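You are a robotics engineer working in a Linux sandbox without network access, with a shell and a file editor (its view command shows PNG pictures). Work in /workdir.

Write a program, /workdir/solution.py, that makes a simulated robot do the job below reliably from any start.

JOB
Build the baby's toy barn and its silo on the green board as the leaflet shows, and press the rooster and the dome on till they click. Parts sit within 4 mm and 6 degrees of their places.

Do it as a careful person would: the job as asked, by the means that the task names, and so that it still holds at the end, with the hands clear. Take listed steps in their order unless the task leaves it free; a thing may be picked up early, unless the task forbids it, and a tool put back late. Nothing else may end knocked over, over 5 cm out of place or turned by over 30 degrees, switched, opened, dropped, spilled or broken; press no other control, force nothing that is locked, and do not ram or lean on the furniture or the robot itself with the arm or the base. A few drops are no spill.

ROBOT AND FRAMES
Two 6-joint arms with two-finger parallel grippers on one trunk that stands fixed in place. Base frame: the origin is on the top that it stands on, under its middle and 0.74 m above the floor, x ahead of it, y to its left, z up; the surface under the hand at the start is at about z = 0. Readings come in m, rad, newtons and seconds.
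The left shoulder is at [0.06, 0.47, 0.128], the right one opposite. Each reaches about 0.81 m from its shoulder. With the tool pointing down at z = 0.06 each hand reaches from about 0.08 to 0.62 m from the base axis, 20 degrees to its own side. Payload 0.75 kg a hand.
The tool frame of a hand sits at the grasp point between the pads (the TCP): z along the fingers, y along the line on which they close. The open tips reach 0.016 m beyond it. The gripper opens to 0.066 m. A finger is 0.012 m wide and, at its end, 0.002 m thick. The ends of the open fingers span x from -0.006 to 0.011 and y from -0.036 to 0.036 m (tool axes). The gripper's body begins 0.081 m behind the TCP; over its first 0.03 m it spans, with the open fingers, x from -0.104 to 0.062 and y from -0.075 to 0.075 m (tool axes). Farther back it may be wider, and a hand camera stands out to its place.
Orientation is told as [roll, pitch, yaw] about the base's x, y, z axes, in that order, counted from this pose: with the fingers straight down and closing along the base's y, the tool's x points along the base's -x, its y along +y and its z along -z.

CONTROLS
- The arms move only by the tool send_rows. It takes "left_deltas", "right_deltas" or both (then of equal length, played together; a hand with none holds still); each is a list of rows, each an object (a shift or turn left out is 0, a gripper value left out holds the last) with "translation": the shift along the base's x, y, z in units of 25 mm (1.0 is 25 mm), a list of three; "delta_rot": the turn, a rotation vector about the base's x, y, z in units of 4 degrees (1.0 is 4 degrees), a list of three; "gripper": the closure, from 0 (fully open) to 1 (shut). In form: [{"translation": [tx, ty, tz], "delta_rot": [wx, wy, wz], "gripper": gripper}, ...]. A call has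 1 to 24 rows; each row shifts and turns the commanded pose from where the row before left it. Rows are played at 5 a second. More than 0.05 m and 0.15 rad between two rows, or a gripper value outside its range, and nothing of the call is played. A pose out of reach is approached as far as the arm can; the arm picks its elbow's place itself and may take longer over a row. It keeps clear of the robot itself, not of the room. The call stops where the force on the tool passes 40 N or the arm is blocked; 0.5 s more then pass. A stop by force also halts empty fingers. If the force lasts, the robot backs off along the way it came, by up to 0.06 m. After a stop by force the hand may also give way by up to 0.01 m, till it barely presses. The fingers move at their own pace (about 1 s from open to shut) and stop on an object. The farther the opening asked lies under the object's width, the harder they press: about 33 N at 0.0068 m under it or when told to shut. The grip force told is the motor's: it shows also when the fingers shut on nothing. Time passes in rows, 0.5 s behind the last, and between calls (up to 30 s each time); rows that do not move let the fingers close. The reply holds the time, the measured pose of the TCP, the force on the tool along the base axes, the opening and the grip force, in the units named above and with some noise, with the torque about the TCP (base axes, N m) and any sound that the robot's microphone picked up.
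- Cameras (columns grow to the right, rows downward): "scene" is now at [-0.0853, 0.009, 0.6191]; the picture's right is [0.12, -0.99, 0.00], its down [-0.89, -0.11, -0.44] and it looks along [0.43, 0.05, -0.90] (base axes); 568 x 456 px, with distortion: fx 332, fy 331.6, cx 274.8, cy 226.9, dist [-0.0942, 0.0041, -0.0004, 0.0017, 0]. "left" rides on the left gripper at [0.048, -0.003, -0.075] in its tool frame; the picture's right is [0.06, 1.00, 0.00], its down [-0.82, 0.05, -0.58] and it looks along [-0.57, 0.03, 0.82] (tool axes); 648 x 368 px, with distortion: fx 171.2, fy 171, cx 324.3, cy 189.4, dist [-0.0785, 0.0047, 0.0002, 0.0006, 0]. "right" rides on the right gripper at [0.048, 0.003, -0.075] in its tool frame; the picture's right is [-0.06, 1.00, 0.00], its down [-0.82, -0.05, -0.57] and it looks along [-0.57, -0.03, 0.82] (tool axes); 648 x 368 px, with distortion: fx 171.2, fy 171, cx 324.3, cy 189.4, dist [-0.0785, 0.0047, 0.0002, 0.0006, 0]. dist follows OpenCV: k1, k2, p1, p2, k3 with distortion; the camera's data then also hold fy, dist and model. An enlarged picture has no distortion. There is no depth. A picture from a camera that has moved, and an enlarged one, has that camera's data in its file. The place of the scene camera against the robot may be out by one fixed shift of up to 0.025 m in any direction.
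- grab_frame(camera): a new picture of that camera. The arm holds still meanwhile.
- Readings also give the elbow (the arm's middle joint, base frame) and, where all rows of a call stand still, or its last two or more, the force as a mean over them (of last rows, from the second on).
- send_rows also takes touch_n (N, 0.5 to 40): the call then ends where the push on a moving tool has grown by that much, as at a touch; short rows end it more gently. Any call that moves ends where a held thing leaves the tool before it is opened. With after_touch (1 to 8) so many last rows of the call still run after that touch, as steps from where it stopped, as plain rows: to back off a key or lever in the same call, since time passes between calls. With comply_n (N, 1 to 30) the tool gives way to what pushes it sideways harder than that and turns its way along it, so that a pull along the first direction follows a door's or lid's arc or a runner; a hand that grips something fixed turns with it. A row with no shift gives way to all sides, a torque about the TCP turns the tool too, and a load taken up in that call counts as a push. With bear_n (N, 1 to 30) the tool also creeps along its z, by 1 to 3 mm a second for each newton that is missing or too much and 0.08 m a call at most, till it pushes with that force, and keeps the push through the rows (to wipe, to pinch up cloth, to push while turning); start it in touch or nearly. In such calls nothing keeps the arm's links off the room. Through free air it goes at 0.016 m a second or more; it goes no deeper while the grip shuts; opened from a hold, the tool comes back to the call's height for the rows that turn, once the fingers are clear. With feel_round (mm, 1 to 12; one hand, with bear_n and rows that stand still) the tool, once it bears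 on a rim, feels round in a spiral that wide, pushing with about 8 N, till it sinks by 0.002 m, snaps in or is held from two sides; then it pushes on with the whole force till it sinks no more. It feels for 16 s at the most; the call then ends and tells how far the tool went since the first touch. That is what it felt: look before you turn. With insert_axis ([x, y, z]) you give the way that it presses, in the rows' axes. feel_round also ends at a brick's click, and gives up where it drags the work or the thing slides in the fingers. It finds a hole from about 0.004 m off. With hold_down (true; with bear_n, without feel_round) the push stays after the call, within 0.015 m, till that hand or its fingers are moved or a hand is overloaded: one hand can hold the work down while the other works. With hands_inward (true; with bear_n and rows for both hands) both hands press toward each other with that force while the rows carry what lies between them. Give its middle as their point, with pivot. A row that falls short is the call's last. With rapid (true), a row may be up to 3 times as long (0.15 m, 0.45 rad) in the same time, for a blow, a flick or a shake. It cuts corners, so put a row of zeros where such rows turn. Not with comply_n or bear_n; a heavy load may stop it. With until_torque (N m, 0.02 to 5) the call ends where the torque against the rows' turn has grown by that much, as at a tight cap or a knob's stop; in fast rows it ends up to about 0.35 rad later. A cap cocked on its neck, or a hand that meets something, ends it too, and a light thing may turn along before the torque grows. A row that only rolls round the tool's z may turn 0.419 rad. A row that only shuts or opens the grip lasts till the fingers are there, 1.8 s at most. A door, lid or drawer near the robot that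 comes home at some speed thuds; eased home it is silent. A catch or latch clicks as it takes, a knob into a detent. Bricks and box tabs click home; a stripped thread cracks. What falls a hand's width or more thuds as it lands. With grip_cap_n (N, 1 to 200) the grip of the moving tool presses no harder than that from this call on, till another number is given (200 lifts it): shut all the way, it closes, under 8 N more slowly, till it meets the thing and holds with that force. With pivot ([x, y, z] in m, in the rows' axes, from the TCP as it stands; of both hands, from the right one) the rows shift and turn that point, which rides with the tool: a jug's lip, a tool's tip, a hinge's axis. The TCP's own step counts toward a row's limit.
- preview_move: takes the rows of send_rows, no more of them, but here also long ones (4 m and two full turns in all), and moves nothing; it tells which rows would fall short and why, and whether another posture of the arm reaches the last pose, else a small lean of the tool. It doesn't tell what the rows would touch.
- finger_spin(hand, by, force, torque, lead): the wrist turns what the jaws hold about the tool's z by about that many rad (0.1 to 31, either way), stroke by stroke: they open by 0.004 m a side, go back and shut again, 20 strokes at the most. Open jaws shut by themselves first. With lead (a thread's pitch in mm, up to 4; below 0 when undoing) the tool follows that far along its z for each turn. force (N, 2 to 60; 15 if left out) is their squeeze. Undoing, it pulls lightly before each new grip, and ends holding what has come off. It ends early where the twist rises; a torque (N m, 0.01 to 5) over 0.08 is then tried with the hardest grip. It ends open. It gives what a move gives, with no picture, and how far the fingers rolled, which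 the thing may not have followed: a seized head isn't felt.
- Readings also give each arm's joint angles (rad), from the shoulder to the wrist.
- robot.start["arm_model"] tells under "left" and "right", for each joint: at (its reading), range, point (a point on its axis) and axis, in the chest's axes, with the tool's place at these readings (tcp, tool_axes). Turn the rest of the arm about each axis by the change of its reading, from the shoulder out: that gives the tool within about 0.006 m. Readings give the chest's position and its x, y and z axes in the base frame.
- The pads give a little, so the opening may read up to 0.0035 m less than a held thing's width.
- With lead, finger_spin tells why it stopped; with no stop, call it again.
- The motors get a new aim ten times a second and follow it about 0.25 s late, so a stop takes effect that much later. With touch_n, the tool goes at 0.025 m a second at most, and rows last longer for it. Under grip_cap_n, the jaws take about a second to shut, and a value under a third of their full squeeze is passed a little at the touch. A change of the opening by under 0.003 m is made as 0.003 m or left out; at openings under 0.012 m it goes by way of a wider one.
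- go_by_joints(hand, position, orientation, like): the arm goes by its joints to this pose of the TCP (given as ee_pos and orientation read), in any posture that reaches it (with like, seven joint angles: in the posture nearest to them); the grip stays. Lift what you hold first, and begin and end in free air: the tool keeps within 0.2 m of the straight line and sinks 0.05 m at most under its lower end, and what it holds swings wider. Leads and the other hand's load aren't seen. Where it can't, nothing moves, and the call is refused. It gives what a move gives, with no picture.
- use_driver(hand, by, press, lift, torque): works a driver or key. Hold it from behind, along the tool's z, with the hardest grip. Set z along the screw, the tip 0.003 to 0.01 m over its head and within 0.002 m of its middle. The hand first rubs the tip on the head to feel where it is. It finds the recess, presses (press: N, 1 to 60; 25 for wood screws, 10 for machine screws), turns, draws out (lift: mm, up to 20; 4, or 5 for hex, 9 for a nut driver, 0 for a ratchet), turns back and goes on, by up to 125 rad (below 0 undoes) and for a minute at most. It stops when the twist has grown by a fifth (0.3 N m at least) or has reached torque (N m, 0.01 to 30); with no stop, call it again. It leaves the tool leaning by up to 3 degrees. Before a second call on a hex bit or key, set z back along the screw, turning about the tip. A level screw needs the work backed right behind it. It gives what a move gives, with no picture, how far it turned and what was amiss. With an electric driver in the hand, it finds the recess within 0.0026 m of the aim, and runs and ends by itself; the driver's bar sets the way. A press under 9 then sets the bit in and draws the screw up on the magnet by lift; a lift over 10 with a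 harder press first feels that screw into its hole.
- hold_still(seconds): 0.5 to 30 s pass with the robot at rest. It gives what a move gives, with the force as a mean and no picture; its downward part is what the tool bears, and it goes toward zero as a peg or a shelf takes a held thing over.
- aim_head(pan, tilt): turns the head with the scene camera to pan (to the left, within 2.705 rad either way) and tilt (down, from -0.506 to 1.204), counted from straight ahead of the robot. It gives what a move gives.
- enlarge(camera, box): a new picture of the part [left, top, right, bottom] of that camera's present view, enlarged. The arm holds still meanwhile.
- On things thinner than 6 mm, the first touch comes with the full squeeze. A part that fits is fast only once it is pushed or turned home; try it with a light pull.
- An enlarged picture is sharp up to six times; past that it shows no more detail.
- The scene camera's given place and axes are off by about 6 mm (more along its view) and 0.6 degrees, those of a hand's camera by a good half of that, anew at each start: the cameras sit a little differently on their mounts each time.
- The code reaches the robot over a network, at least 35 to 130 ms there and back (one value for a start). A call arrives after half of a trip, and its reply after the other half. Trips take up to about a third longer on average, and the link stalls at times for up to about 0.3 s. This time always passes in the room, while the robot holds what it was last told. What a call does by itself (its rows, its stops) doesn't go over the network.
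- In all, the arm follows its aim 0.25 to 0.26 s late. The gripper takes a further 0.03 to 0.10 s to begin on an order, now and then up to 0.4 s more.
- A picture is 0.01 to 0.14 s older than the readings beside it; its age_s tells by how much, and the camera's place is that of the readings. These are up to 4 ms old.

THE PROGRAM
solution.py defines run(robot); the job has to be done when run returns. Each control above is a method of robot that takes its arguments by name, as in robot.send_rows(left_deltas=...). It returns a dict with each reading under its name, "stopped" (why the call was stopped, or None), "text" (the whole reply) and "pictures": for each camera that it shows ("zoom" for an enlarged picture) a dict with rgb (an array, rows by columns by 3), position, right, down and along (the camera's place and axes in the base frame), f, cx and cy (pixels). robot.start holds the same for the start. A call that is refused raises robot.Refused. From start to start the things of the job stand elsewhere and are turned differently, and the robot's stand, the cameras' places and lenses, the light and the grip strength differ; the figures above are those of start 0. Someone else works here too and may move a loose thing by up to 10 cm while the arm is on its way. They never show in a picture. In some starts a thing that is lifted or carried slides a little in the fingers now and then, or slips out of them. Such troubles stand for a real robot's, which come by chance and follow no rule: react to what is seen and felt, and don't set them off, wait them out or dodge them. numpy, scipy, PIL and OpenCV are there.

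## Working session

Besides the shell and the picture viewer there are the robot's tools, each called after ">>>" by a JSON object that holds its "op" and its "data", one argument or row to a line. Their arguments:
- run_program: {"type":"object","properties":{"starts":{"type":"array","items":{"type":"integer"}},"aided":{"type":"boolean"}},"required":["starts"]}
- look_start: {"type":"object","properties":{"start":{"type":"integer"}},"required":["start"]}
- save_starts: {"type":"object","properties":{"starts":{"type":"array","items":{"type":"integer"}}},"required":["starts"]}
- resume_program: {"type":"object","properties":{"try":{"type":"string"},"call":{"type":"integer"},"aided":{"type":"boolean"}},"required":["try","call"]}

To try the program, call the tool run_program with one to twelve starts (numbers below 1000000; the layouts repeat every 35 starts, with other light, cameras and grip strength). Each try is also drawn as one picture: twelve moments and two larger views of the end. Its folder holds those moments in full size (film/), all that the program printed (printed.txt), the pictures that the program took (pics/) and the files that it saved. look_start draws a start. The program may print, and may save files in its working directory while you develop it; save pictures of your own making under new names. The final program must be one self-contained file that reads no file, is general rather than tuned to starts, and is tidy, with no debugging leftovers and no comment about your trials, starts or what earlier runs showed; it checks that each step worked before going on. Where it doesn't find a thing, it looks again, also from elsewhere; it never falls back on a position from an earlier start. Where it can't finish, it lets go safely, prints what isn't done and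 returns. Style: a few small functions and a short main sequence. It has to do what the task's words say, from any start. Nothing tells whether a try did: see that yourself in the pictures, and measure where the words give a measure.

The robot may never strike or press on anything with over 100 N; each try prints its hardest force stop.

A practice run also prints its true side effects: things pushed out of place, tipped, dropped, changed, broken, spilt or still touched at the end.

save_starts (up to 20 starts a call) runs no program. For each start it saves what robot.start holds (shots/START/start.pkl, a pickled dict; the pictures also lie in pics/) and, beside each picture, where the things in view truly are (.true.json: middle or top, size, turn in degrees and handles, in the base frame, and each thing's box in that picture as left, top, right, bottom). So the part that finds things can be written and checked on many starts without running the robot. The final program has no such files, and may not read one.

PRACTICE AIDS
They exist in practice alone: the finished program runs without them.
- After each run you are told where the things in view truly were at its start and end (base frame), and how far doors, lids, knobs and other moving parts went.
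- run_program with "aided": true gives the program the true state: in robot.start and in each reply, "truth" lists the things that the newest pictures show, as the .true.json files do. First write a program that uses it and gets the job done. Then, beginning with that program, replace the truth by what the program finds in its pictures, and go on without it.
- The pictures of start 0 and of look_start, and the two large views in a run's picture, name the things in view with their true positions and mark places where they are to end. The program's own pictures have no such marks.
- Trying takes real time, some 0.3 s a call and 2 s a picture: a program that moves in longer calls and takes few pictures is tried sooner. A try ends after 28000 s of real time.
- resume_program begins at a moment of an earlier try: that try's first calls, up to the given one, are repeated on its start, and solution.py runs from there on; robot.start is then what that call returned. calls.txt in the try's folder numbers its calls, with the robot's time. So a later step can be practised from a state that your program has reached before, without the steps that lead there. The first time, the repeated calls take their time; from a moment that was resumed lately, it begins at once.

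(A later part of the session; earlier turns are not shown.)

```bash
cd /workdir; cat dev/p4*.py
```

```text
# ---------------------------------------------------------------- the arms

UPPER, CRANK, FORE, HAND = np.hypot(0.05955, 0.3), np.arctan2(0.05955, 0.3), 0.3, 0.19974
LIMITS = np.array([[-2.0, -1.75, CRANK + 0.15, -2.95, 0.2, -2.97], [2.0, 1.17, 3.03, 2.95, 2.14, 2.97]])
DOWN, SHOULDER, OPEN = pose(axes=np.diag([-1.0, 1, -1])), np.eye(6)[1], 66 * MM
GIVE = np.array([3, 3.8, 2.2, 9, 7, 10]) / 1000        # how far each joint yields, in rad per N m
HAND_BOXES = ((-36, -76, -116), (36, 76, -81)), ((-114, -26, -142), (-30, 26, -90)), ((-36, -38, -235), (36, 38, -110))


class Mishap(Exception):
    """A step went wrong."""


def links(q):
    """Elbow, wrist and tool pose, from the shoulder, at these joint angles."""
    q = np.moveaxis(q, -1, 0)
    waist = about(Z, q[0])
    elbow = UPPER * (waist @ about(Y, q[1] + CRANK))[..., :3, 2]
    fore = waist @ about(Y, q[1] + q[2])
    wrist = elbow + FORE * fore[..., :3, 2]
    axes = (fore @ about(Z, q[3]) @ about(Y, q[4]) @ about(Z, q[5]))[..., :3, :3]
    return elbow, wrist, pose(wrist + HAND * axes[..., 2], axes)


def angles(T):
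    """The joint angles, elbow up, for tool poses from the shoulder; an arm that falls short is straight."""
    x, y, z = np.moveaxis(T[..., :3, 3] - HAND * T[..., :3, 2], -1, 0)
    waist = np.arctan2(y, x)
    bend = np.arccos(np.clip((x * x + y * y + z * z - UPPER ** 2 - FORE ** 2) / (2 * UPPER * FORE), -1, 1))
    lean = np.arctan2(np.hypot(x, y), z) - np.arctan2(FORE * np.sin(bend), UPPER + FORE * np.cos(bend))
    M = about(Y, -lean - bend) @ about(Z, -waist) @ T
    return np.stack([waist, lean - CRANK, bend + CRANK, np.arctan2(M[..., 1, 2], M[..., 0, 2]),
                     np.arccos(np.clip(M[..., 2, 2], -1, 1)), np.arctan2(M[..., 2, 1], -M[..., 2, 0])], -1)


def leeway(q):
    """How far each joint is from its stops, and the wrist from the waist's axis, in shares of what is ample."""
    reach = UPPER * np.sin(q[..., 1:2] + CRANK) + FORE * np.sin(q[..., 1:2] + q[..., 2:3])
    joints = (np.minimum(q - LIMITS[0], LIMITS[1] - q) - 0.03) / [0.2, 0.2, 0.45, 0.5, 0.5, 0.25]
    return np.concatenate([joints, (reach - 0.08) / 0.06], -1)


def loads(q):
    """Roughly the torque (N m) that the arm's own weight puts on each joint."""
    q = np.moveaxis(q, -1, 0)
    up, across = np.cos(q[1] + q[2]), np.sin(q[1] + q[2])
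    wrist = 0.88 * (across * np.cos(q[4]) + up * np.cos(q[3]) * np.sin(q[4]))
    roll = -0.88 * across * np.sin(q[3]) * np.sin(q[4])
    pitch = 0.88 * (up * np.sin(q[4]) + across * np.cos(q[3]) * np.cos(q[4]))
    elbow = 3.75 * across + wrist
    return np.stack([0 * elbow, 6.15 * np.sin(q[1] + CRANK) + elbow, elbow, roll, pitch, 0 * elbow], -1)


def lag(q, ways):
    """By how much the command has to lead joints that move these ways (-1 to 1), for friction and weight."""
    torques = loads(q)
    friction = [2.9, 0, 0, 2.2, 4.6, 3.3] + abs(torques) * [0, 2.8, 1.75, 0, 0, 0]
    return (ways * friction - torques * [0, 3.2, 1.9, 9, 6.5, 0]) / 1000


def hand_balls(*openings):
    """Balls (x, y, z, radius) that fill the gripper at each of these openings, in the tool's axes."""
    finger = [(x, 24, -62, 19) for x in (-8, 11)]
    for z in (15, 10, 4, -4, -14, -27, -42):
        share = (16 - z) / 61
        radius = 1 + 11 * share
        finger += [(x, 5 * share + radius, z, radius)
                   for x in np.linspace(-2.1 - 22 * share + radius, 7.8 + 14 * share - radius, 3)]
    finger = np.vstack([np.array(finger) * MM + [0, opening / 2, 0, 0] for opening in openings])
    body = [(x, y, -96, 21) for x in (-14, 14) for y in (-56, -28, 0, 28, 56)]
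    body += [(0, 0, -128, 40), (0, 0, -165, 35), (-84, 0, -116, 32), (-48, 0, -120, 26), (50, 0, -80, 15)]
    return np.vstack([finger, finger * [1, -1, 1, 1], np.array(body) * MM])


def solid(*boxes):
    shape = Shape()
    for low, high in boxes:
        shape.block(box(low, high))
    return shape


def camera_pose(picture):
    axes = np.c_[picture["right"], picture["down"], picture["along"]]
    return pose(picture["position"], Rotation.from_matrix(axes).as_matrix())


class Arm:
    """One arm: its readings, its command, and what has been learnt of where its hand truly is."""

    def __init__(self, robot, name):
        self.robot, self.name, self.side = robot, name, 1 if name == "left" else -1
        self.shoulder = pose((0.06, 0.47 * self.side, 0.128))
        self.home = np.array([0, -0.6, 1.75, 0, 1.8, 0])
        self.hand = Frame(np.eye(4), shape=solid(*HAND_BOXES))
        self.fingers = [Frame(np.eye(4), self.hand, finger_shape(side)) for side in (1, -1)]
        self.forearm = Frame(np.eye(4), shape=solid(((-42, -36, -330), (42, 36, 35))))
        self.upper = Frame(np.eye(4), shape=solid(((-45, -45, -55), (45, 45, 320))))
        self.foot = Frame(self.shoulder, shape=foot_shape())
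        self.snags = []                 # the joint angles at which something has gone wrong
        self.errors = np.zeros(20)      # of the base (6), the joints (6), their sag (2) and the tool (6)
        self.doubt = block_diag(spread((14, 14, 4), 0.3), 0.03 ** 2 * np.eye(6), 0.002 ** 2 * np.eye(2), spread(1.5, 0.6))
        self.held, self.pinch, self.clicked, self.bias = None, 0.0, False, np.zeros(6)
        self.skew = np.zeros(6)         # from the tool's reading to what the camera's data tell, which is steadier
        self.read(robot.start)
        self.mount = inverse(self.shoulder @ links(self.joints)[2]) @ camera_pose(robot.start["pictures"][name])
        self.camera = Frame(self.mount.copy(), self.hand)

    # -- where the hand is

    @property
    def away(self):
        return bool(abs(self.joints - self.home).max() > 0.1)

    def base(self, errors):
        return moved(self.shoulder, errors[:6])

    def slack(self, q, errors):
        return errors[6:12] + (loads(q) - [0, 6, 3.5, 0, 0, 0]) * np.r_[0, errors[12:14], 0, 0, 0]

    def pose_at(self, q, errors=None):
        e = self.errors if errors is None else errors
        return self.base(e) @ links(q + self.slack(q, e))[2] @ moved(np.eye(4), e[14:])

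    def joints_for(self, T):
        e = self.errors
        q = angles(inverse(self.base(e)) @ T @ inverse(moved(np.eye(4), e[14:])))
        return q - self.slack(q, e)

    def balls(self, q, *openings):
        """Balls that fill the arm at these joint angles: their middles and their radii."""
        q = q + self.slack(q, self.errors)
        elbow, wrist, tool = links(q)
        corner = UPPER * np.cos(CRANK) * (about(Z, q[..., 0]) @ about(Y, q[..., 1]))[..., None, :3, 2]
        hand, shares = hand_balls(*openings), np.linspace(0, 1, 7)[:, None]
        middles = np.concatenate([carry(tool, hand[:, :3]), corner * shares[3:],
                                  elbow[..., None, :] * (1 - shares) + wrist[..., None, :] * shares], -2)
        return carry(self.base(self.errors), middles), np.r_[hand[:, 3], np.array([25, 25, 42, 48, 55] + [42] * 6) * MM]

    def note(self, told):
        """Takes in a reading of the tool's pose. The hand's place grows less sure as it travels."""
        q = angles(inverse(self.shoulder) @ told)
        way = np.abs(q - getattr(self, "joints", q)).max()
        self.doubt[14:, 14:] += spread(0.6, 0.2) * min(way, 1)
        self.joints, self.hand.T = q, self.pose_at(q)
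        self.forearm.T = pose(carry(self.hand.T, -HAND * Z)) @ about(Z, q[0]) @ about(Y, q[1] + q[2])
        self.upper.T = self.shoulder @ about(Z, q[0]) @ about(Y, q[1] + CRANK / 2)

    def note_camera(self, picture):
        self.skew = gap(camera_pose(picture) @ inverse(self.mount), self.told)
        self.note(moved(self.told, self.skew))

    def read(self, reply):
        axes = Rotation.from_euler("xyz", reply[self.name + "_orientation"]).as_matrix()
        self.told = pose(reply[self.name + "_ee_pos"], axes) @ DOWN
        self.note(moved(self.told, self.skew))
        self.width, self.force = reply[self.name + "_width"], np.array(reply[self.name + "_contact_force"])
        self.clicked |= any(line.startswith("heard") and ("snap" in line or "click" in line)
                            for line in reply["text"].splitlines())
        for side, finger in zip((1, -1), self.fingers):
            finger.T = pose(side * self.width / 2 * Y)

    def in_grip(self, scale=1.0):
        """The held part with the play that it has between the pads."""
        return {self.held: play(self.held, self.hand.T, (2 * scale, 0.2, 2 * scale), (0.4, 4 * scale, 0.4))}

    def hand_doubt(self):
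        """The uncertainty of the hand's pose, and how that pose follows the arm's errors."""
        T = self.pose_at(self.joints)
        slopes = np.array([gap(self.pose_at(self.joints, self.errors + 1e-5 * e), T) for e in np.eye(20)]).T * 1e5
        return slopes @ self.doubt @ slopes.T, slopes

    def learn(self, left):
        """Corrects the arm's errors by the hand's pose as it was fitted, with the uncertainty that is left."""
        before, slopes = self.hand_doubt()
        gain = self.doubt @ slopes.T @ np.linalg.inv(before)
        self.errors = self.errors + gain @ gap(self.hand.T, self.pose_at(self.joints))
        self.doubt = self.doubt - gain @ (before - left) @ gain.T
        self.doubt[14:, 14:] += spread(0.3, 0.1)
        self.hand.T, self.foot.T = self.pose_at(self.joints), self.base(self.errors)

    # -- moving

    def sync(self):
        """Makes sure of the commanded pose, by giving it anew."""
        self.aim = self.joints + lag(self.joints, 0)
        self.command = self.shoulder @ links(self.aim)[2]
        turns = Rotation.from_matrix((self.command @ DOWN)[:3, :3]).as_euler("xyz")
        self.read(self.robot.go_by_joints(hand=self.name, position=list(self.command[:3, 3]), orientation=list(turns)))

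    def send(self, aims, opening=None):
        """Commands these joint angles in turn, a row or as many as it takes for each."""
        rows = []
        for aim in aims:
            T = self.shoulder @ links(aim)[2]
            step = gap(T, self.command)
            count = 1 + int(max(np.linalg.norm(step[:3]) / 0.049, np.linalg.norm(step[3:]) / 0.149))
            step = step / count
            rows += [{"translation": list(step[:3] / 0.025), "delta_rot": list(step[3:] / (4 * DEG))}] * count
            self.aim, self.command = aim, T
        if opening is not None:
            rows[0] = dict(rows[0], gripper=float(np.clip(1 - opening / OPEN, 0, 1)))
        for first in range(0, len(rows), 24):
            reply = self.robot.send_rows(**{self.name + "_deltas": rows[first:first + 24]})
            self.read(reply)
            if reply["stopped"]:
                self.aim, self.command = self.joints, moved(self.told, self.skew)
                raise Mishap(f"the {self.name} arm was stopped: {reply['stopped']}")

    def follow(self, waypoints, pace, opening=None):
        """Goes through joint angles at about this many metres a row, easing in and out."""
        path = np.vstack([self.joints, waypoints])
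        fine = np.concatenate([np.linspace(a, b, 8, endpoint=False) for a, b in zip(path, path[1:])] + [path[-1:]])
        poses = links(fine)[2]
        steps = np.array([gap(b, a) for a, b in zip(poses, poses[1:])])
        way = np.r_[0, np.cumsum(np.linalg.norm(steps.reshape(-1, 2, 3), axis=2).dot(np.diag([1, 0.27])).max(1))]
        count = int(way[-1] / pace) + 1
        marks = np.cumsum([0, 0.5] + [1] * (count - 1) + [0.35, 0.15])
        path = np.array([np.interp(marks / marks[-1] * way[-1], way, q) for q in fine.T]).T
        ways = np.tanh((path[1:] - path[np.maximum(np.arange(len(path) - 1) - 2, 0)]) / 0.003)
        self.send(path[1:] + lag(path[1:], ways) + self.bias, opening)
        self.bias = 0.7 * self.bias + 0.4 * np.clip(path[-1] - self.joints, -0.015, 0.015)

    def slide(self, goal, pace=12 * MM):
        """Moves the hand straight to a pose, or as far as its joints allow."""
        start = self.hand.T
        q = self.joints_for(np.array([moved(start, share * gap(goal, start)) for share in np.linspace(0.2, 1, 5)]))
        q = q[np.cumprod(leeway(q).min(-1) > min(leeway(self.joints).min(), 0) - 0.1) > 0]
        if len(q):
            self.follow(q, pace)

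    def settle(self, goal, frame, shift, angle, tries=16):
        """Nudges the joints, a pulse at a time, till a frame on the hand is this near (mm, degrees) to a pose."""
        weights = np.linalg.inv(np.sqrt(spread(shift, angle))) @ block_diag(goal[:3, :3].T, goal[:3, :3].T)
        for _ in range(tries):
            miss = weights @ gap(goal, frame.world)
            ride = inverse(self.hand.T) @ frame.world
            slopes = weights @ np.array([gap(self.pose_at(self.joints + 1e-4 * e) @ ride, frame.world)
                                         for e in np.eye(6)]).T * 1e4
            step = np.linalg.solve(slopes.T @ slopes + np.diag([9, 9, 9, 4, 4, 2]) * 1e4, slopes.T @ miss)
            if abs(slopes @ step).max() < 1:
                break
            q = self.joints + step
            pulse = lag(q, np.tanh(step / 0.0008)) + np.clip(0.7 * step, -0.006, 0.006)
            self.send(q + self.bias + [pulse, lag(q, 0)])
            self.bias += 0.3 * np.clip(q - self.joints, -0.01, 0.01)

    def grasp_for(self, frame, T):
        """The pose of the hand at which a frame on it has this pose."""
        return T @ inverse(frame.world) @ self.hand.T

    def arc(self, q, height):
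        """The joint angles at which the shoulder alone has raised the hand by this much from q."""
        return q - SHOULDER * height / np.hypot(*links(q)[2][:2, 3])

    def sink(self, depth):
        """Lowers the hand by the shoulder alone, which leaves the other joints as they were set."""
        q, aim = self.joints, self.aim.copy()
        aim[1] = (q + lag(q, 1))[1] + self.bias[1]
        self.send([aim + self.arc(q, -share * depth) - q for share in (0.3, 0.7, 1, 1)])

    def push(self, frame, goal, force):
        """Leads a frame on the hand to a pose, and beyond it by what makes it press straight down with a force."""
        q, ride = self.joints_for(self.grasp_for(frame, goal)), inverse(self.hand.T) @ frame.world
        drops = np.array([(goal - self.pose_at(q + 1e-4 * e) @ ride)[2, 3] for e in np.eye(6)]) * 1e4
        self.send([q + lag(q, np.tanh(drops / 0.1)) + self.bias + GIVE * drops * force] * 2)

    def grip(self, opening):
        self.send([self.aim] * 3, opening)
```

```bash
cd /workdir; cat dev/p3*.py
```

```text
# ---------------------------------------------------------------- pictures

def ramp(value, none, full):
    return np.clip((value - none) / (full - none), 0, 1)


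class View:
    """An undistorted picture: what colours it shows where, and the frame of its camera."""

    def __init__(self, picture, camera):
        self.camera, self.rgb = camera, picture["rgb"]
        self.f, self.centre = picture["f"], np.array([picture["cx"], picture["cy"]]) - 0.5
        self.size = np.array(self.rgb.shape[1::-1])
        logs = np.log(cv2.GaussianBlur(self.rgb.astype(np.float32), (0, 0), 0.8) + 6)
        light, red, blue = logs.mean(2), logs[..., 0] - logs[..., 1], logs[..., 2] - logs[..., 1]
        self.tones = np.dstack([light, red, blue])
        plain = ramp(blue, -0.36, -0.24) * ramp(blue, 0.2, 0.1) * ramp(red, 0.26, 0.17) * ramp(red, -0.22, -0.12)
        self.colours = np.dstack([
            ramp(red, -0.02, -0.16) * ramp(blue, -0.1, -0.22),
            ramp(red, 0.5, 0.75),
            plain * ramp(light, 3.9, 4.3),
            plain * ramp(light, 3.5, 3.85) * ramp(light, 5.0, 4.8) * ramp(blue, -0.24, -0.12),
            ramp(blue, 0.08, 0.2) * ramp(red, -0.06, -0.18),
            ramp(blue, -0.8, -1.0) * ramp(red, 0.6, 0.45) * ramp(red, 0.0, 0.1),
            ramp(blue, -0.3, -0.5) * ramp(red, 0.6, 0.45) * ramp(red, 0.0, 0.12),
            ramp(light, 4.25, 3.95) * ramp(red, 0.6, 0.45)]).astype(np.float32)

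    def project(self, points):
        local = carry(inverse(self.camera.world), points)
        depth = np.maximum(local[..., 2:], 1e-3)
        return local[..., :2] / depth * self.f + self.centre, depth[..., 0]

    def covers(self, pixels, margin=4):
        return np.all((pixels > margin) & (pixels < self.size - 1 - margin), axis=-1)

    def point_at(self, pixel, height):
        """Where the ray through a pixel meets a level plane."""
        T = self.camera.world
        ray = T[:3, :3] @ np.r_[(np.array(pixel) - self.centre) / self.f, 1]
        return T[:3, 3] + ray * (height - T[2, 3]) / ray[2]


def hidden(eye, points, frame, margin):
    """Which points lie behind or in the blocks of a frame, when those are grown by a margin."""
    back = inverse(frame.world)
    eye, points = carry(back, eye), carry(back, points)
    result = np.zeros(len(points), bool)
    for planes in frame.shape.blocks:
        start = planes[:, :3] @ eye + planes[:, 3] - margin
        end = points @ planes[:, :3].T + planes[:, 3] - margin
        crossing = start / np.where(abs(start - end) < 1e-12, 1e-12, start - end)
        enter = np.where((start > 0) & (end <= 0), crossing, 0).max(1)
        leave = np.where((start <= 0) & (end > 0), crossing, 1).min(1)
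        result |= (enter < leave) & ~((start > 0) & (end > 0)).any(1) & (start.max() > 0)
    return result


class Trace:
    """The edge points of one thing that a view should show."""

    def __init__(self, view, thing, others):
        self.view, self.thing = view, thing
        T, eye, edges = thing.world, view.camera.place, thing.shape.edges
        rays = unit(edges[:, :3] - carry(inverse(T), eye))
        facing = -np.c_[(edges[:, 3:6] * rays).sum(1), (edges[:, 6:9] * rays).sum(1)]
        outline = (facing > 0).sum(1) == 1
        keep = outline | ((facing.min(1) > 0.12) & (edges[:, 12] > 0))
        edges, facing, outline = edges[keep], facing[keep], outline[keep]
        first, second = edges[:, 3:6], edges[:, 6:9]
        across = unit(second * abs(facing[:, :1]) + np.where(outline, 1, -1)[:, None] * first * abs(facing[:, 1:]))
        bulge = np.where(outline[:, None], across, unit(first + second))
        inset = (first + second) / (1.001 + (first * second).sum(1, keepdims=True))
        points = carry(T, edges[:, :3] + edges[:, 11:12] * (bulge - inset))
        pixels, depth = view.project(points)
        keep = view.covers(pixels) & (depth > 0.02)
        for other in [thing] + [o for o in others if o is not thing]:
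            if keep.any():
                keep[keep] = ~hidden(eye, points[keep], other, (-0.7 if other is thing else 0.5) * MM)
        self.points, self.pixels, self.depth, self.outline = points[keep], pixels[keep], depth[keep], outline[keep]
        self.scale = view.f * MM / self.depth       # pixels to the millimetre
        self.normals = unit(across[keep] @ T[:3, :3].T @ view.camera.world[:3, :2])
        self.inner, self.outer = edges[keep, 9:11].astype(int).T
        upward = (first - second)[keep] @ T[2, :3]
        self.shading = np.where(~self.outline & (abs(upward) > 0.6), np.sign(upward), 0)

    def motion(self, frame):
        """How each point's pixel moves with a step of the frame."""
        sign = int(self.thing.rides_on(frame)) - int(self.view.camera.rides_on(frame))
        if not sign:
            return np.zeros((len(self.points), 2, 6))
        axes = self.view.camera.world[:3, :3].T
        slopes = ((self.pixels - self.view.centre) / self.view.f)[:, :, None]
        shift = (axes[:2] - slopes * axes[2]) * (sign * self.view.f / self.depth)[:, None, None]
        return np.concatenate([shift, np.cross((self.points - frame.place)[:, None], shift)], axis=2)

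    def flaws(self):
        """The errors (pixels) that all points may share: a shift of the picture, and a swelling of the outline."""
        return np.c_[0.2 * self.normals, self.outline * np.hypot(0.35, 0.1 * self.scale)]

    def agreement(self, pixels, reach, chosen=slice(None)):
        """From 0 to 1: how much the picture at these pixels looks like each point's edge."""
        view, step = self.view, self.normals[chosen] * reach
        (u, v), (s, t) = (np.moveaxis(np.clip(np.rint(p), 0, view.size - 1).astype(int), -1, 0)
                          for p in (pixels - step, pixels + step))
        change = view.tones[v, u] - view.tones[t, s]
        contrast = np.linalg.norm(change, axis=-1)
        inside, outside = view.colours[v, u, self.inner[chosen]], view.colours[t, s, self.outer[chosen]]
        likeness = inside * np.where(self.outline[chosen], 1 - 0.4 * outside, outside)
        return likeness * contrast / (contrast + 0.12) * (change[..., 0] * self.shading[chosen] >= 0)

    def offsets(self, reach):
        """How far along its normal each point's edge is found (pixels), and how clear it is."""
        steps = np.arange(-reach - 1, reach + 1.01, 0.5)
        line = self.pixels[:, None] + steps[:, None] * self.normals[:, None]
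        along = self.normals[:, None, ::-1] * [-1, 1]
        tones = sum(cv2.remap(self.view.tones, (line + k * along).astype(np.float32), None, cv2.INTER_LINEAR,
                              borderMode=cv2.BORDER_REPLICATE) for k in (-1.5, 0, 1.5)) / 3
        slope = np.linalg.norm(np.gradient(np.exp(tones[..., :1] - 4.6) * (1 + tones * [0, 1, 1]), axis=1), axis=-1)
        peak = np.pad((slope[:, 1:-1] > slope[:, :-2]) & (slope[:, 1:-1] >= slope[:, 2:]), ((0, 0), (1, 1)))
        clear = self.agreement(line.swapaxes(0, 1), 2.0).T * peak * (slope > 0.008)
        best = np.clip((clear * np.exp(-0.5 * (steps / reach) ** 2)).argmax(1), 1, len(steps) - 2)
        rows = np.arange(len(best))
        before, here, after = (slope[rows, best + k] for k in (-1, 0, 1))
        fine = np.clip(0.5 * (before - after) / np.minimum(before - 2 * here + after, -1e-9), -1, 1)
        return steps[best] + 0.5 * fine, clear[rows, best] * (clear[rows, best] > 0.15)


def traces_of(views, things, others):
    traces = [Trace(view, thing, others) for view in views for thing in things]
    return [trace for trace in traces if len(trace.points) >= 4]


def search(views, things, others, frame, prior, rounds=7, tries=300):
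    """Moves a frame, within its uncertainty, to where the things' edges agree best with the pictures."""
    traces = [t for t in traces_of(views, things, others) if t.motion(frame).any()]
    if not traces:
        return 0.0
    share = min(1.0, 400 / sum(len(t.points) for t in traces))
    picks = [RANDOM.permutation(len(t.points))[:int(len(t.points) * share) + 1] for t in traces]
    motions = [t.motion(frame)[pick] for t, pick in zip(traces, picks)]
    mean, covariance, weight = np.zeros(6), prior * 1.5, np.linalg.inv(prior)
    for _ in range(rounds):
        steps = np.vstack([mean, RANDOM.multivariate_normal(mean, covariance, tries, method="eigh")])
        scores = []
        for trace, pick, motion in zip(traces, picks, motions):
            shifts = (motion @ steps.T).transpose(2, 0, 1)
            reach = np.clip(0.5 * (shifts * trace.normals[pick]).sum(2).std(0), 1.5, 12)[:, None]
            scores.append(trace.agreement(trace.pixels[pick] + shifts, reach, pick))
        score = np.hstack(scores).mean(1) - 0.002 * ((steps @ weight) * steps).sum(1)
        best = steps[np.argsort(-score)[:tries // 12]]
        mean, covariance = best.mean(0), 0.75 * np.cov(best.T) + 0.25 * covariance
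    if score.max() > 0.12:
        frame.world = moved(frame.world, mean)
    return score.max()


def refine(views, things, others, priors, anchors=None, reaches=(5, 3, 2, 2)):
    """Fits the frames in priors (frame: covariance) to the edges nearby; gives their covariances."""
    anchors = anchors or {frame: frame.T for frame in priors}
    for reach in reaches:
        traces = traces_of(views, things, others)
        if not traces:
            return priors
        misses, clear = np.hstack([trace.offsets(reach) for trace in traces])
        weights = clear / (1 + np.hstack([0.3 * trace.scale for trace in traces]) ** 2)
        rows = np.vstack([np.hstack([np.einsum("ni,nij->nj", t.normals, t.motion(f)) for f in priors]) for t in traces])
        rows = np.hstack([rows, block_diag(*[trace.flaws() for trace in traces])])
        belief = block_diag(*map(np.linalg.inv, priors.values()), np.eye(3 * len(traces)))
        pulls = [gap(anchors[f] if f.parent is None else f.parent.world @ anchors[f], f.world) for f in priors]
        pull, step = belief @ np.hstack(pulls + [np.zeros(3 * len(traces))]), np.zeros(len(belief))
        for scale in (1.0, 0.6, 0.4, 0.4):
            trust = weights / (1 + ((misses - rows @ step) / (scale * reach)) ** 2) ** 2
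            information = rows.T @ (rows * trust[:, None]) + belief
            step = np.linalg.solve(information, rows.T @ (trust * misses) + pull)
        for i, frame in enumerate(priors):
            frame.world = moved(frame.world, step[6 * i:6 * i + 6])
    covariance = np.linalg.inv(information)
    return {frame: covariance[6 * i:6 * i + 6, 6 * i:6 * i + 6] for i, frame in enumerate(priors)}


def support(views, thing, others):
    """The share of a thing's visible edge points that the pictures bear out, and their number."""
    found = [np.zeros(0, bool)]
    for trace in traces_of(views, [thing], others):
        offsets, clear = trace.offsets(3)
        found.append((clear > 0) & (abs(offsets) < 1 + 0.4 * trace.scale))
    found = np.concatenate(found)
    return found.sum() / max(len(found), 1), len(found)


def silhouette(view, things, scale=1.0):
    """A mask of where the things lie in a view."""
    mask = np.zeros(np.rint(view.size[::-1] * scale).astype(int), np.uint8)
    for thing in things:
        for corners in thing.shape.corners:
            pixels, depth = view.project(carry(thing.world, corners))
            if depth.min() > 0.02:
                cv2.fillConvexPoly(mask, cv2.convexHull(np.rint((pixels + 0.5) * scale - 0.5).astype(np.int32)), 1)
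    return mask


def guesses(view, root, members, colour, rests, known):
    """Poses of a frame on the table at which its members cover a patch of their colour, the likeliest first."""
    patch = view.colours[..., colour] * (1 - cv2.dilate(silhouette(view, known), np.ones((3, 3), np.uint8)))
    _, _, facts, centres = cv2.connectedComponentsWithStats((patch > 0.5).astype(np.uint8))
    root.world = np.eye(4)
    corners = np.vstack([member.corners for member in members])
    middle, size = (corners.min(0) + corners.max(0)) / 2, np.linalg.norm(np.ptp(corners, axis=0))
    places, found = [], []
    for blob in 1 + np.argsort(-facts[1:, cv2.CC_STAT_AREA])[:40]:
        place = view.point_at(centres[blob], middle[2])
        span = size * view.f / view.project(place)[1]
        if (len(places) == 5 or facts[blob, cv2.CC_STAT_AREA] < (span / 12) ** 2 or not on_table(place)
                or any(np.linalg.norm(place - other) < size / 3 for other in places)):
            continue
        places.append(place)
        scale = min(1.0, 60 / span)
        small = cv2.resize(patch, np.rint(view.size * scale).astype(int), interpolation=cv2.INTER_AREA)
        for rest in rests:
            height = carry(rest, middle)[2]
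            centre = view.point_at(centres[blob], height)
            root.world = pose(centre - carry(rest, middle)) @ rest
            mask = silhouette(view, members, scale)
            if mask.sum() > 8:
                score, shift = best_shift(small, mask, int(span * scale / 2))
                found.append((score, pose(view.point_at(centres[blob] + shift / scale, height) - centre) @ root.world))
    return [T for score, T in sorted(found, key=lambda guess: -guess[0]) if score > 0.15]


def best_shift(patch, mask, reach):
    """The shift of a mask by which it covers the patch best and its surroundings least, and how well."""
    mask, patch = np.pad(mask, reach + 3), np.pad(patch, reach + 3)
    band = cv2.dilate(mask, np.ones((7, 7), np.uint8))
    x, y, w, h = cv2.boundingRect(band)
    kernel = (mask / mask.sum() - 0.8 * (band - mask) / (band - mask).sum())[y:y + h, x:x + w].astype(np.float32)
    scores = cv2.matchTemplate(patch[y - reach:y + h + reach, x - reach:x + w + reach], kernel, cv2.TM_CCORR)
    _, score, _, place = cv2.minMaxLoc(scores)
    return score, np.array(place) - reach


def on_table(place):
    return -0.06 < place[0] < 0.72 and abs(place[1]) < 0.76
```

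```bash
cd /workdir; cat dev/p5*.py
```

```text
# ---------------------------------------------------------------- planning

BACK = 55 * MM                          # how far along the fingers a hand comes in and draws back
LIFTS = np.array([15, 30, 45]) * MM     # a part is lifted straight up through these heights
HOVER, GAP = 32 * MM, 4 * MM            # heights over a mouth: to arrive, and to take aim
DETOUR = 2.0                            # how awkward it is in itself to change hands

# One carry of a part: who takes it and how, and the spot where it then rests on the table, if any.
Leg = namedtuple("Leg", "cost part arm grasp width spot")
price = attrgetter("cost")


def hold(x, z, width, depth, lean, facing=0, tip=0, cost=0):
    """A way to grip a part, with its point (x, 0, z) between the pads, this deep: the tool's pose, width and cost."""
    axes = about(X, tip * DEG) @ about(Z, facing * DEG) @ about(Y, lean * DEG) @ DOWN
    pad = pose(np.array([-2.5, 0, depth - 16]) * MM)
    return pose(np.array([x, 0, z]) * MM) @ axes @ pad, width * MM, cost + (lean / 45) ** 2


class Kind:
    """How a kind of part is handled."""

    def __init__(self, turns, entry, passes, patience, holds):
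        self.turns = about(Z, np.arange(turns) * 2 * np.pi / turns)     # the turns that leave it as it was
        self.entry = entry * MM                                         # how far it slides into its place
        self.passes = passes                                            # whether it can go from hand to hand
        self.patience = patience                                        # past this cost it may rest on the table
        self.holds, self.widths, self.costs = map(np.array, zip(*holds))


def leans(most):
    return range(-most, most + 1, 12)


def wall_kind(*spots):
    return Kind(2, 85, True, np.inf, [hold(x, 70, 6, 13, lean, cost=abs(x) / 25) for x in spots for lean in leans(72)])


def rooster_kind():
    """The rooster is held by its faces or by its foot, or at a pinch between its sole and its back."""
    holds = [hold(0, 27, 5, 6, lean, facing) for facing in (0, 180) for lean in leans(84)]
    holds += [hold(0, 6, 18, 5, side * lean, facing, cost=-1)
              for facing in (90, -90) for side in (1, -1) for lean in range(52, 125, 8)]
    holds += [hold(-1.2, 18, 36, 3.5, lean, facing, tip, 10)
              for facing in (0, 180) for tip in (90, -90) for lean in leans(36)]
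    return Kind(1, 11, True, 14, holds)


KINDS = {
    "post": Kind(4, 14, True, 20, [hold(0, z, 20, 12, lean, cost=(82 - z) / 25) for z in (82, 48) for lean in leans(96)]),
    "window wall": wall_kind(0, 22, -22, 46, -46), "door wall": wall_kind(0, 22, -22, 46, -46),
    "end wall": wall_kind(0, 22, -22), "rooster": rooster_kind(),
    "roof": Kind(2, 6, False, 3, [hold(0, 75, 30, 8, lean, facing) for facing in (0, 90) for lean in leans(60)]),
    "drum": Kind(18, 108, False, 3, [hold(0, 34, 50, 9, lean) for lean in leans(60)]),
    "dome": Kind(18, 12, False, 5, [hold(0, 8.5, 52, 4.5, lean) for lean in leans(60)])}


def ajar(width):
    """How wide the fingers open for a part."""
    return min(width + 18 * MM, OPEN)


def clearance(middles, radii, things):
    """The least room between each set of balls and the things."""
    room = np.full(middles.shape[:-1], 0.06)
    radii = np.broadcast_to(radii, room.shape)
    for thing in things:
        local = carry(inverse(thing.world), middles)
        corners = np.vstack(thing.shape.corners)
        near = ((local > corners.min(0) - 0.08) & (local < corners.max(0) + 0.08)).all(-1)
        for planes in thing.shape.blocks if near.any() else ():
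            room[near] = np.minimum(room[near], (local[near] @ planes[:, :3].T + planes[:, 3]).max(1) - radii[near])
    return room.min(-1)


def between(first, second):
    """The least room between two sets of balls."""
    (a, r), (b, s) = first, second
    squares = (a * a).sum(-1)[..., None] + (b * b).sum(-1)[..., None, :] - 2 * a @ b.swapaxes(-1, -2)
    return (np.sqrt(np.maximum(squares, 0)) - r[:, None] - s).min((-1, -2))


def strain(arm, poses, width, things):
    """How awkward each series of tool poses is for an arm among things; infinite where it can't be done."""
    q = arm.joints_for(poses)
    spare = leeway(q).min(-2)
    able = (spare.min(-1) > 0) & (np.ptp(q, axis=-2).max(-1) < 1)
    result = np.full(able.shape, np.inf)
    if able.any():
        middles, radii = arm.balls(q[able], width, ajar(width))
        heights = middles[..., 2] - radii + np.where(radii < 5 * MM, 8 * MM, 0)
        room = np.minimum(clearance(middles, radii, things), heights.min(-1)).min(-1)
        cost = 2 * (np.maximum(1 - spare[able], 0) ** 2).sum(-1) + 4 * np.maximum(1 - room / (22 * MM), 0) ** 2
        cost += sum(3 * np.exp(-((q[able] - snag) ** 2).sum(-1).min(-1) / 0.1) for snag in arm.snags)
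        result[able] = np.where(room > 3 * MM, cost, np.inf)
    return result


def visit(grasps, heights):
    """The tool poses of a visit to each grasp: along the fingers, and straight above it."""
    grasps = grasps[..., None, :, :]
    return np.concatenate([grasps @ pose(np.outer([-BACK, -BACK / 2, -BACK / 5, 0], Z)), raised(grasps, heights)], -3)


def free_holds(part):
    """Which holds leave the hand clear of the part itself."""
    kind, still = KINDS[part.name], [Frame(np.eye(4), shape=part.shape)]
    balls = [hand_balls(width + 9 * MM) for width in kind.widths]
    return np.array([clearance(carry(h, b[:, :3]), b[:, 3], still) > MM for h, b in zip(kind.holds, balls)])


def grasp_costs(arm, part, T, heights, things):
    """For each hold of a part at this pose: how awkward its best turn is, and that turn."""
    kind = KINDS[part.name]
    costs = np.full((len(kind.holds), len(kind.turns)), np.inf)
    for width in set(kind.widths):
        chosen = (kind.widths == width) & free_holds(part)
        costs[chosen] = strain(arm, visit(T @ kind.turns @ kind.holds[chosen, None], heights), width, things)
    return costs.min(1) + kind.costs / 2, kind.turns[costs.argmin(1)]


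def entry_depth(part, goal):
    """How far a part slides into this place."""
    return 0 if goal[2, 3] < 3 * MM else min(KINDS[part.name].entry, PEG_TOP - goal[2, 3] if part.name == "drum" else 1)


def entry_heights(part, goal):
    return np.linspace(0, entry_depth(part, goal) + HOVER, 6)[1:]


def meeting(giver, given, taker, taken, widths, things):
    """The best pose of a part in the air for it to pass from one hold to another: its awkwardness and the pose."""
    steps = pose(np.outer([-BACK, -BACK / 2, -BACK / 5, 0], Z))
    first, second = (hand_balls(ajar(width)) for width in widths)
    room = min(between((carry(a, first[:, :3]), first[:, 3]), (carry(b, second[:, :3]), second[:, 3])).min()
               for a, b in ((given @ steps, taken), (given, taken @ steps)))
    if room < 7 * MM:
        return np.inf, None
    a, b = given[:3, 2], taken[:3, 2]
    facing = Rotation.align_vectors([-Z, taker.side * Y], [unit(a + b), unit(a - b)])[0].as_matrix()
    swings = Rotation.from_rotvec(RANDOM.normal(0, [0.25, 0.35, 0.35], (80, 3))).as_matrix()
    poses = pose(RANDOM.uniform([0.22, -0.15, 0.24], [0.42, 0.15, 0.38], (80, 3)), swings @ facing)
    poses = poses @ pose(-given[:3, 3])
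    costs = sum(strain(arm, (poses @ grasp)[:, None] @ steps, width, things)
                for arm, grasp, width in zip((giver, taker), (given, taken), widths))
    costs += 1 - poses[:, 2, 2] / 2 + 4 * max(1 - room / (25 * MM), 0) ** 2
    for best in np.argsort(costs)[:6]:
        balls = [arm.balls(arm.joints_for(poses[best] @ grasp), 0) for arm, grasp in ((giver, given), (taker, taken))]
        if between(*balls) > 7 * MM:
            return costs[best], poses[best]
    return np.inf, None


def best_handover(part, giver, grasps, taker, goal, things):
    """Of the giver's grasps (cost, pose on the part, width), the best to pass the part on for its goal.

    Gives the whole cost, the grasp's number, the part's pose in the air, the taker's grasp and its width.
    """
    kind = KINDS[part.name]
    places = grasp_costs(taker, part, goal, entry_heights(part, goal), things)[0]
    pairs = sorted((cost + places[j], i, j) for i, (cost, _, _) in enumerate(grasps) for j in range(len(places)))
    best, tried = (np.inf,), 0
    for cost, i, j in pairs:
        if cost + 0.5 >= best[0] or tried > 25:
            break
        for taken in kind.turns @ kind.holds[j]:
            if taken[:3, 2] @ grasps[i][1][:3, 2] < np.cos(50 * DEG):
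                more, T = meeting(giver, grasps[i][1], taker, taken, (grasps[i][2], kind.widths[j]), things)
                tried += T is not None
                if cost + more < best[0]:
                    best = cost + more, i, T, taken, kind.widths[j]
    return best


def best_carry(arms, part, start, goal, things):
    """The best leg by which one hand carries a part from pose to pose."""
    kind, legs = KINDS[part.name], []
    for arm in arms:
        costs, turns = grasp_costs(arm, part, start, LIFTS, things)
        costs = costs + grasp_costs(arm, part, goal, entry_heights(part, goal), things)[0]
        i = costs.argmin()
        legs.append(Leg(costs[i], part, arm, turns[i] @ kind.holds[i], kind.widths[i], None))
    return min(legs, key=price)


def best_leg(arms, part, goal, things):
    """The best leg to a goal, in one hand or from hand to hand."""
    kind, legs = KINDS[part.name], [best_carry(arms, part, part.world, goal, things)]
    for giver, taker in (arms, arms[::-1]) if kind.passes and legs[0].cost > DETOUR + 1 else ():
        costs, turns = grasp_costs(giver, part, part.world, LIFTS, things)
        grasps = list(zip(costs, turns @ kind.holds, kind.widths))
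        cost, *way = best_handover(part, giver, grasps, taker, goal, things)
        if way:
            legs.append(Leg(cost + DETOUR, part, giver, *grasps[way[0]][1:], None))
    return min(legs, key=price)


def free_spots(part, things):
    """Poses on the table, clear of other things, those first that are near both arms."""
    spots = pose(RANDOM.uniform([0.08, -0.4, 0], [0.48, 0.3, 0], (400, 3))) @ about(Z, RANDOM.uniform(0, 7, 400))
    room = clearance(carry(spots, part.shape.edges[::20, :3]), 0, things)
    far = np.hypot(spots[:, 0, 3], abs(spots[:, 1, 3]) + 0.47)
    return [spots[i] for i in np.argsort(far - 3 * room) if room[i] > 30 * MM]


def best_way(arms, part, goal, things):
    """The best leg to a goal, or to a spot on the table from which the part is better taken there."""
    kind, legs = KINDS[part.name], [best_leg(arms, part, goal, things)]
    for spot in free_spots(part, things)[:24:4] if legs[0].cost > kind.patience else ():
        more = DETOUR + best_carry(arms, part, spot, goal, things).cost
        if more < min(legs, key=price).cost:
            leg = best_leg(arms, part, spot, things)
            legs.append(leg._replace(cost=leg.cost + more, spot=spot))
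    for spot in free_spots(part, things)[:24:4] if np.isinf(min(legs, key=price).cost) else ():
        spot = spot @ pose(-part.place * [1, 1, 0]) @ part.world
        leg = best_carry(arms, part, part.world, spot, things)
        legs.append(leg._replace(cost=leg.cost + 10 * DETOUR, spot=spot))
    return min(legs, key=price)


def route(arm, goal, opening, things, other):
    """Joint angles by which an arm, with what it holds, keeps clear on its way to the goal."""
    load = carry(arm.held.T, arm.held.shape.edges[::7, :3]) if arm.held else np.zeros((1, 3))
    still = other.balls(other.joints, other.width)

    def room(q):
        middles, radii = arm.balls(q, opening, arm.width)
        middles = np.concatenate([middles, carry(arm.pose_at(q), load)], -2)
        radii = np.r_[radii, np.zeros(len(load))]
        return np.min([clearance(middles, radii, things), (middles[..., 2] - radii).min(-1),
                       between((middles, radii), still) - 10 * MM, (leeway(q)[..., 6] + 0.5) * 0.06], axis=0)

    ends = np.array([arm.joints, goal])
    at_ends, best = room(ends), (-np.inf, None)
    for attempt in range(150):
        vias = ends + RANDOM.normal(0, 0.004 * max(attempt - 8, 0), (2, 6))
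        vias[:, 1] -= RANDOM.uniform(0, min(0.06 * attempt, 0.6), 2)
        path = np.vstack([ends[0], np.clip(vias, *LIMITS), goal])
        q = np.concatenate([np.linspace(a, b, int(abs(a - b).max() / 0.035) + 2) for a, b in zip(path, path[1:])])
        places = links(q)[2][:, None, :3, 3]
        wanted, rooms = (at_ends - 4 * MM + 0.15 * np.linalg.norm(places - places[[0, -1], 0], axis=-1)).min(1), room(q)
        best = max(best, (rooms[rooms < wanted].min(initial=1), path[1:]), key=lambda way: way[0])
        if best[0] > (35 - 0.25 * attempt) * MM:
            break
    return best[1] if best[0] > 4 * MM else None
```

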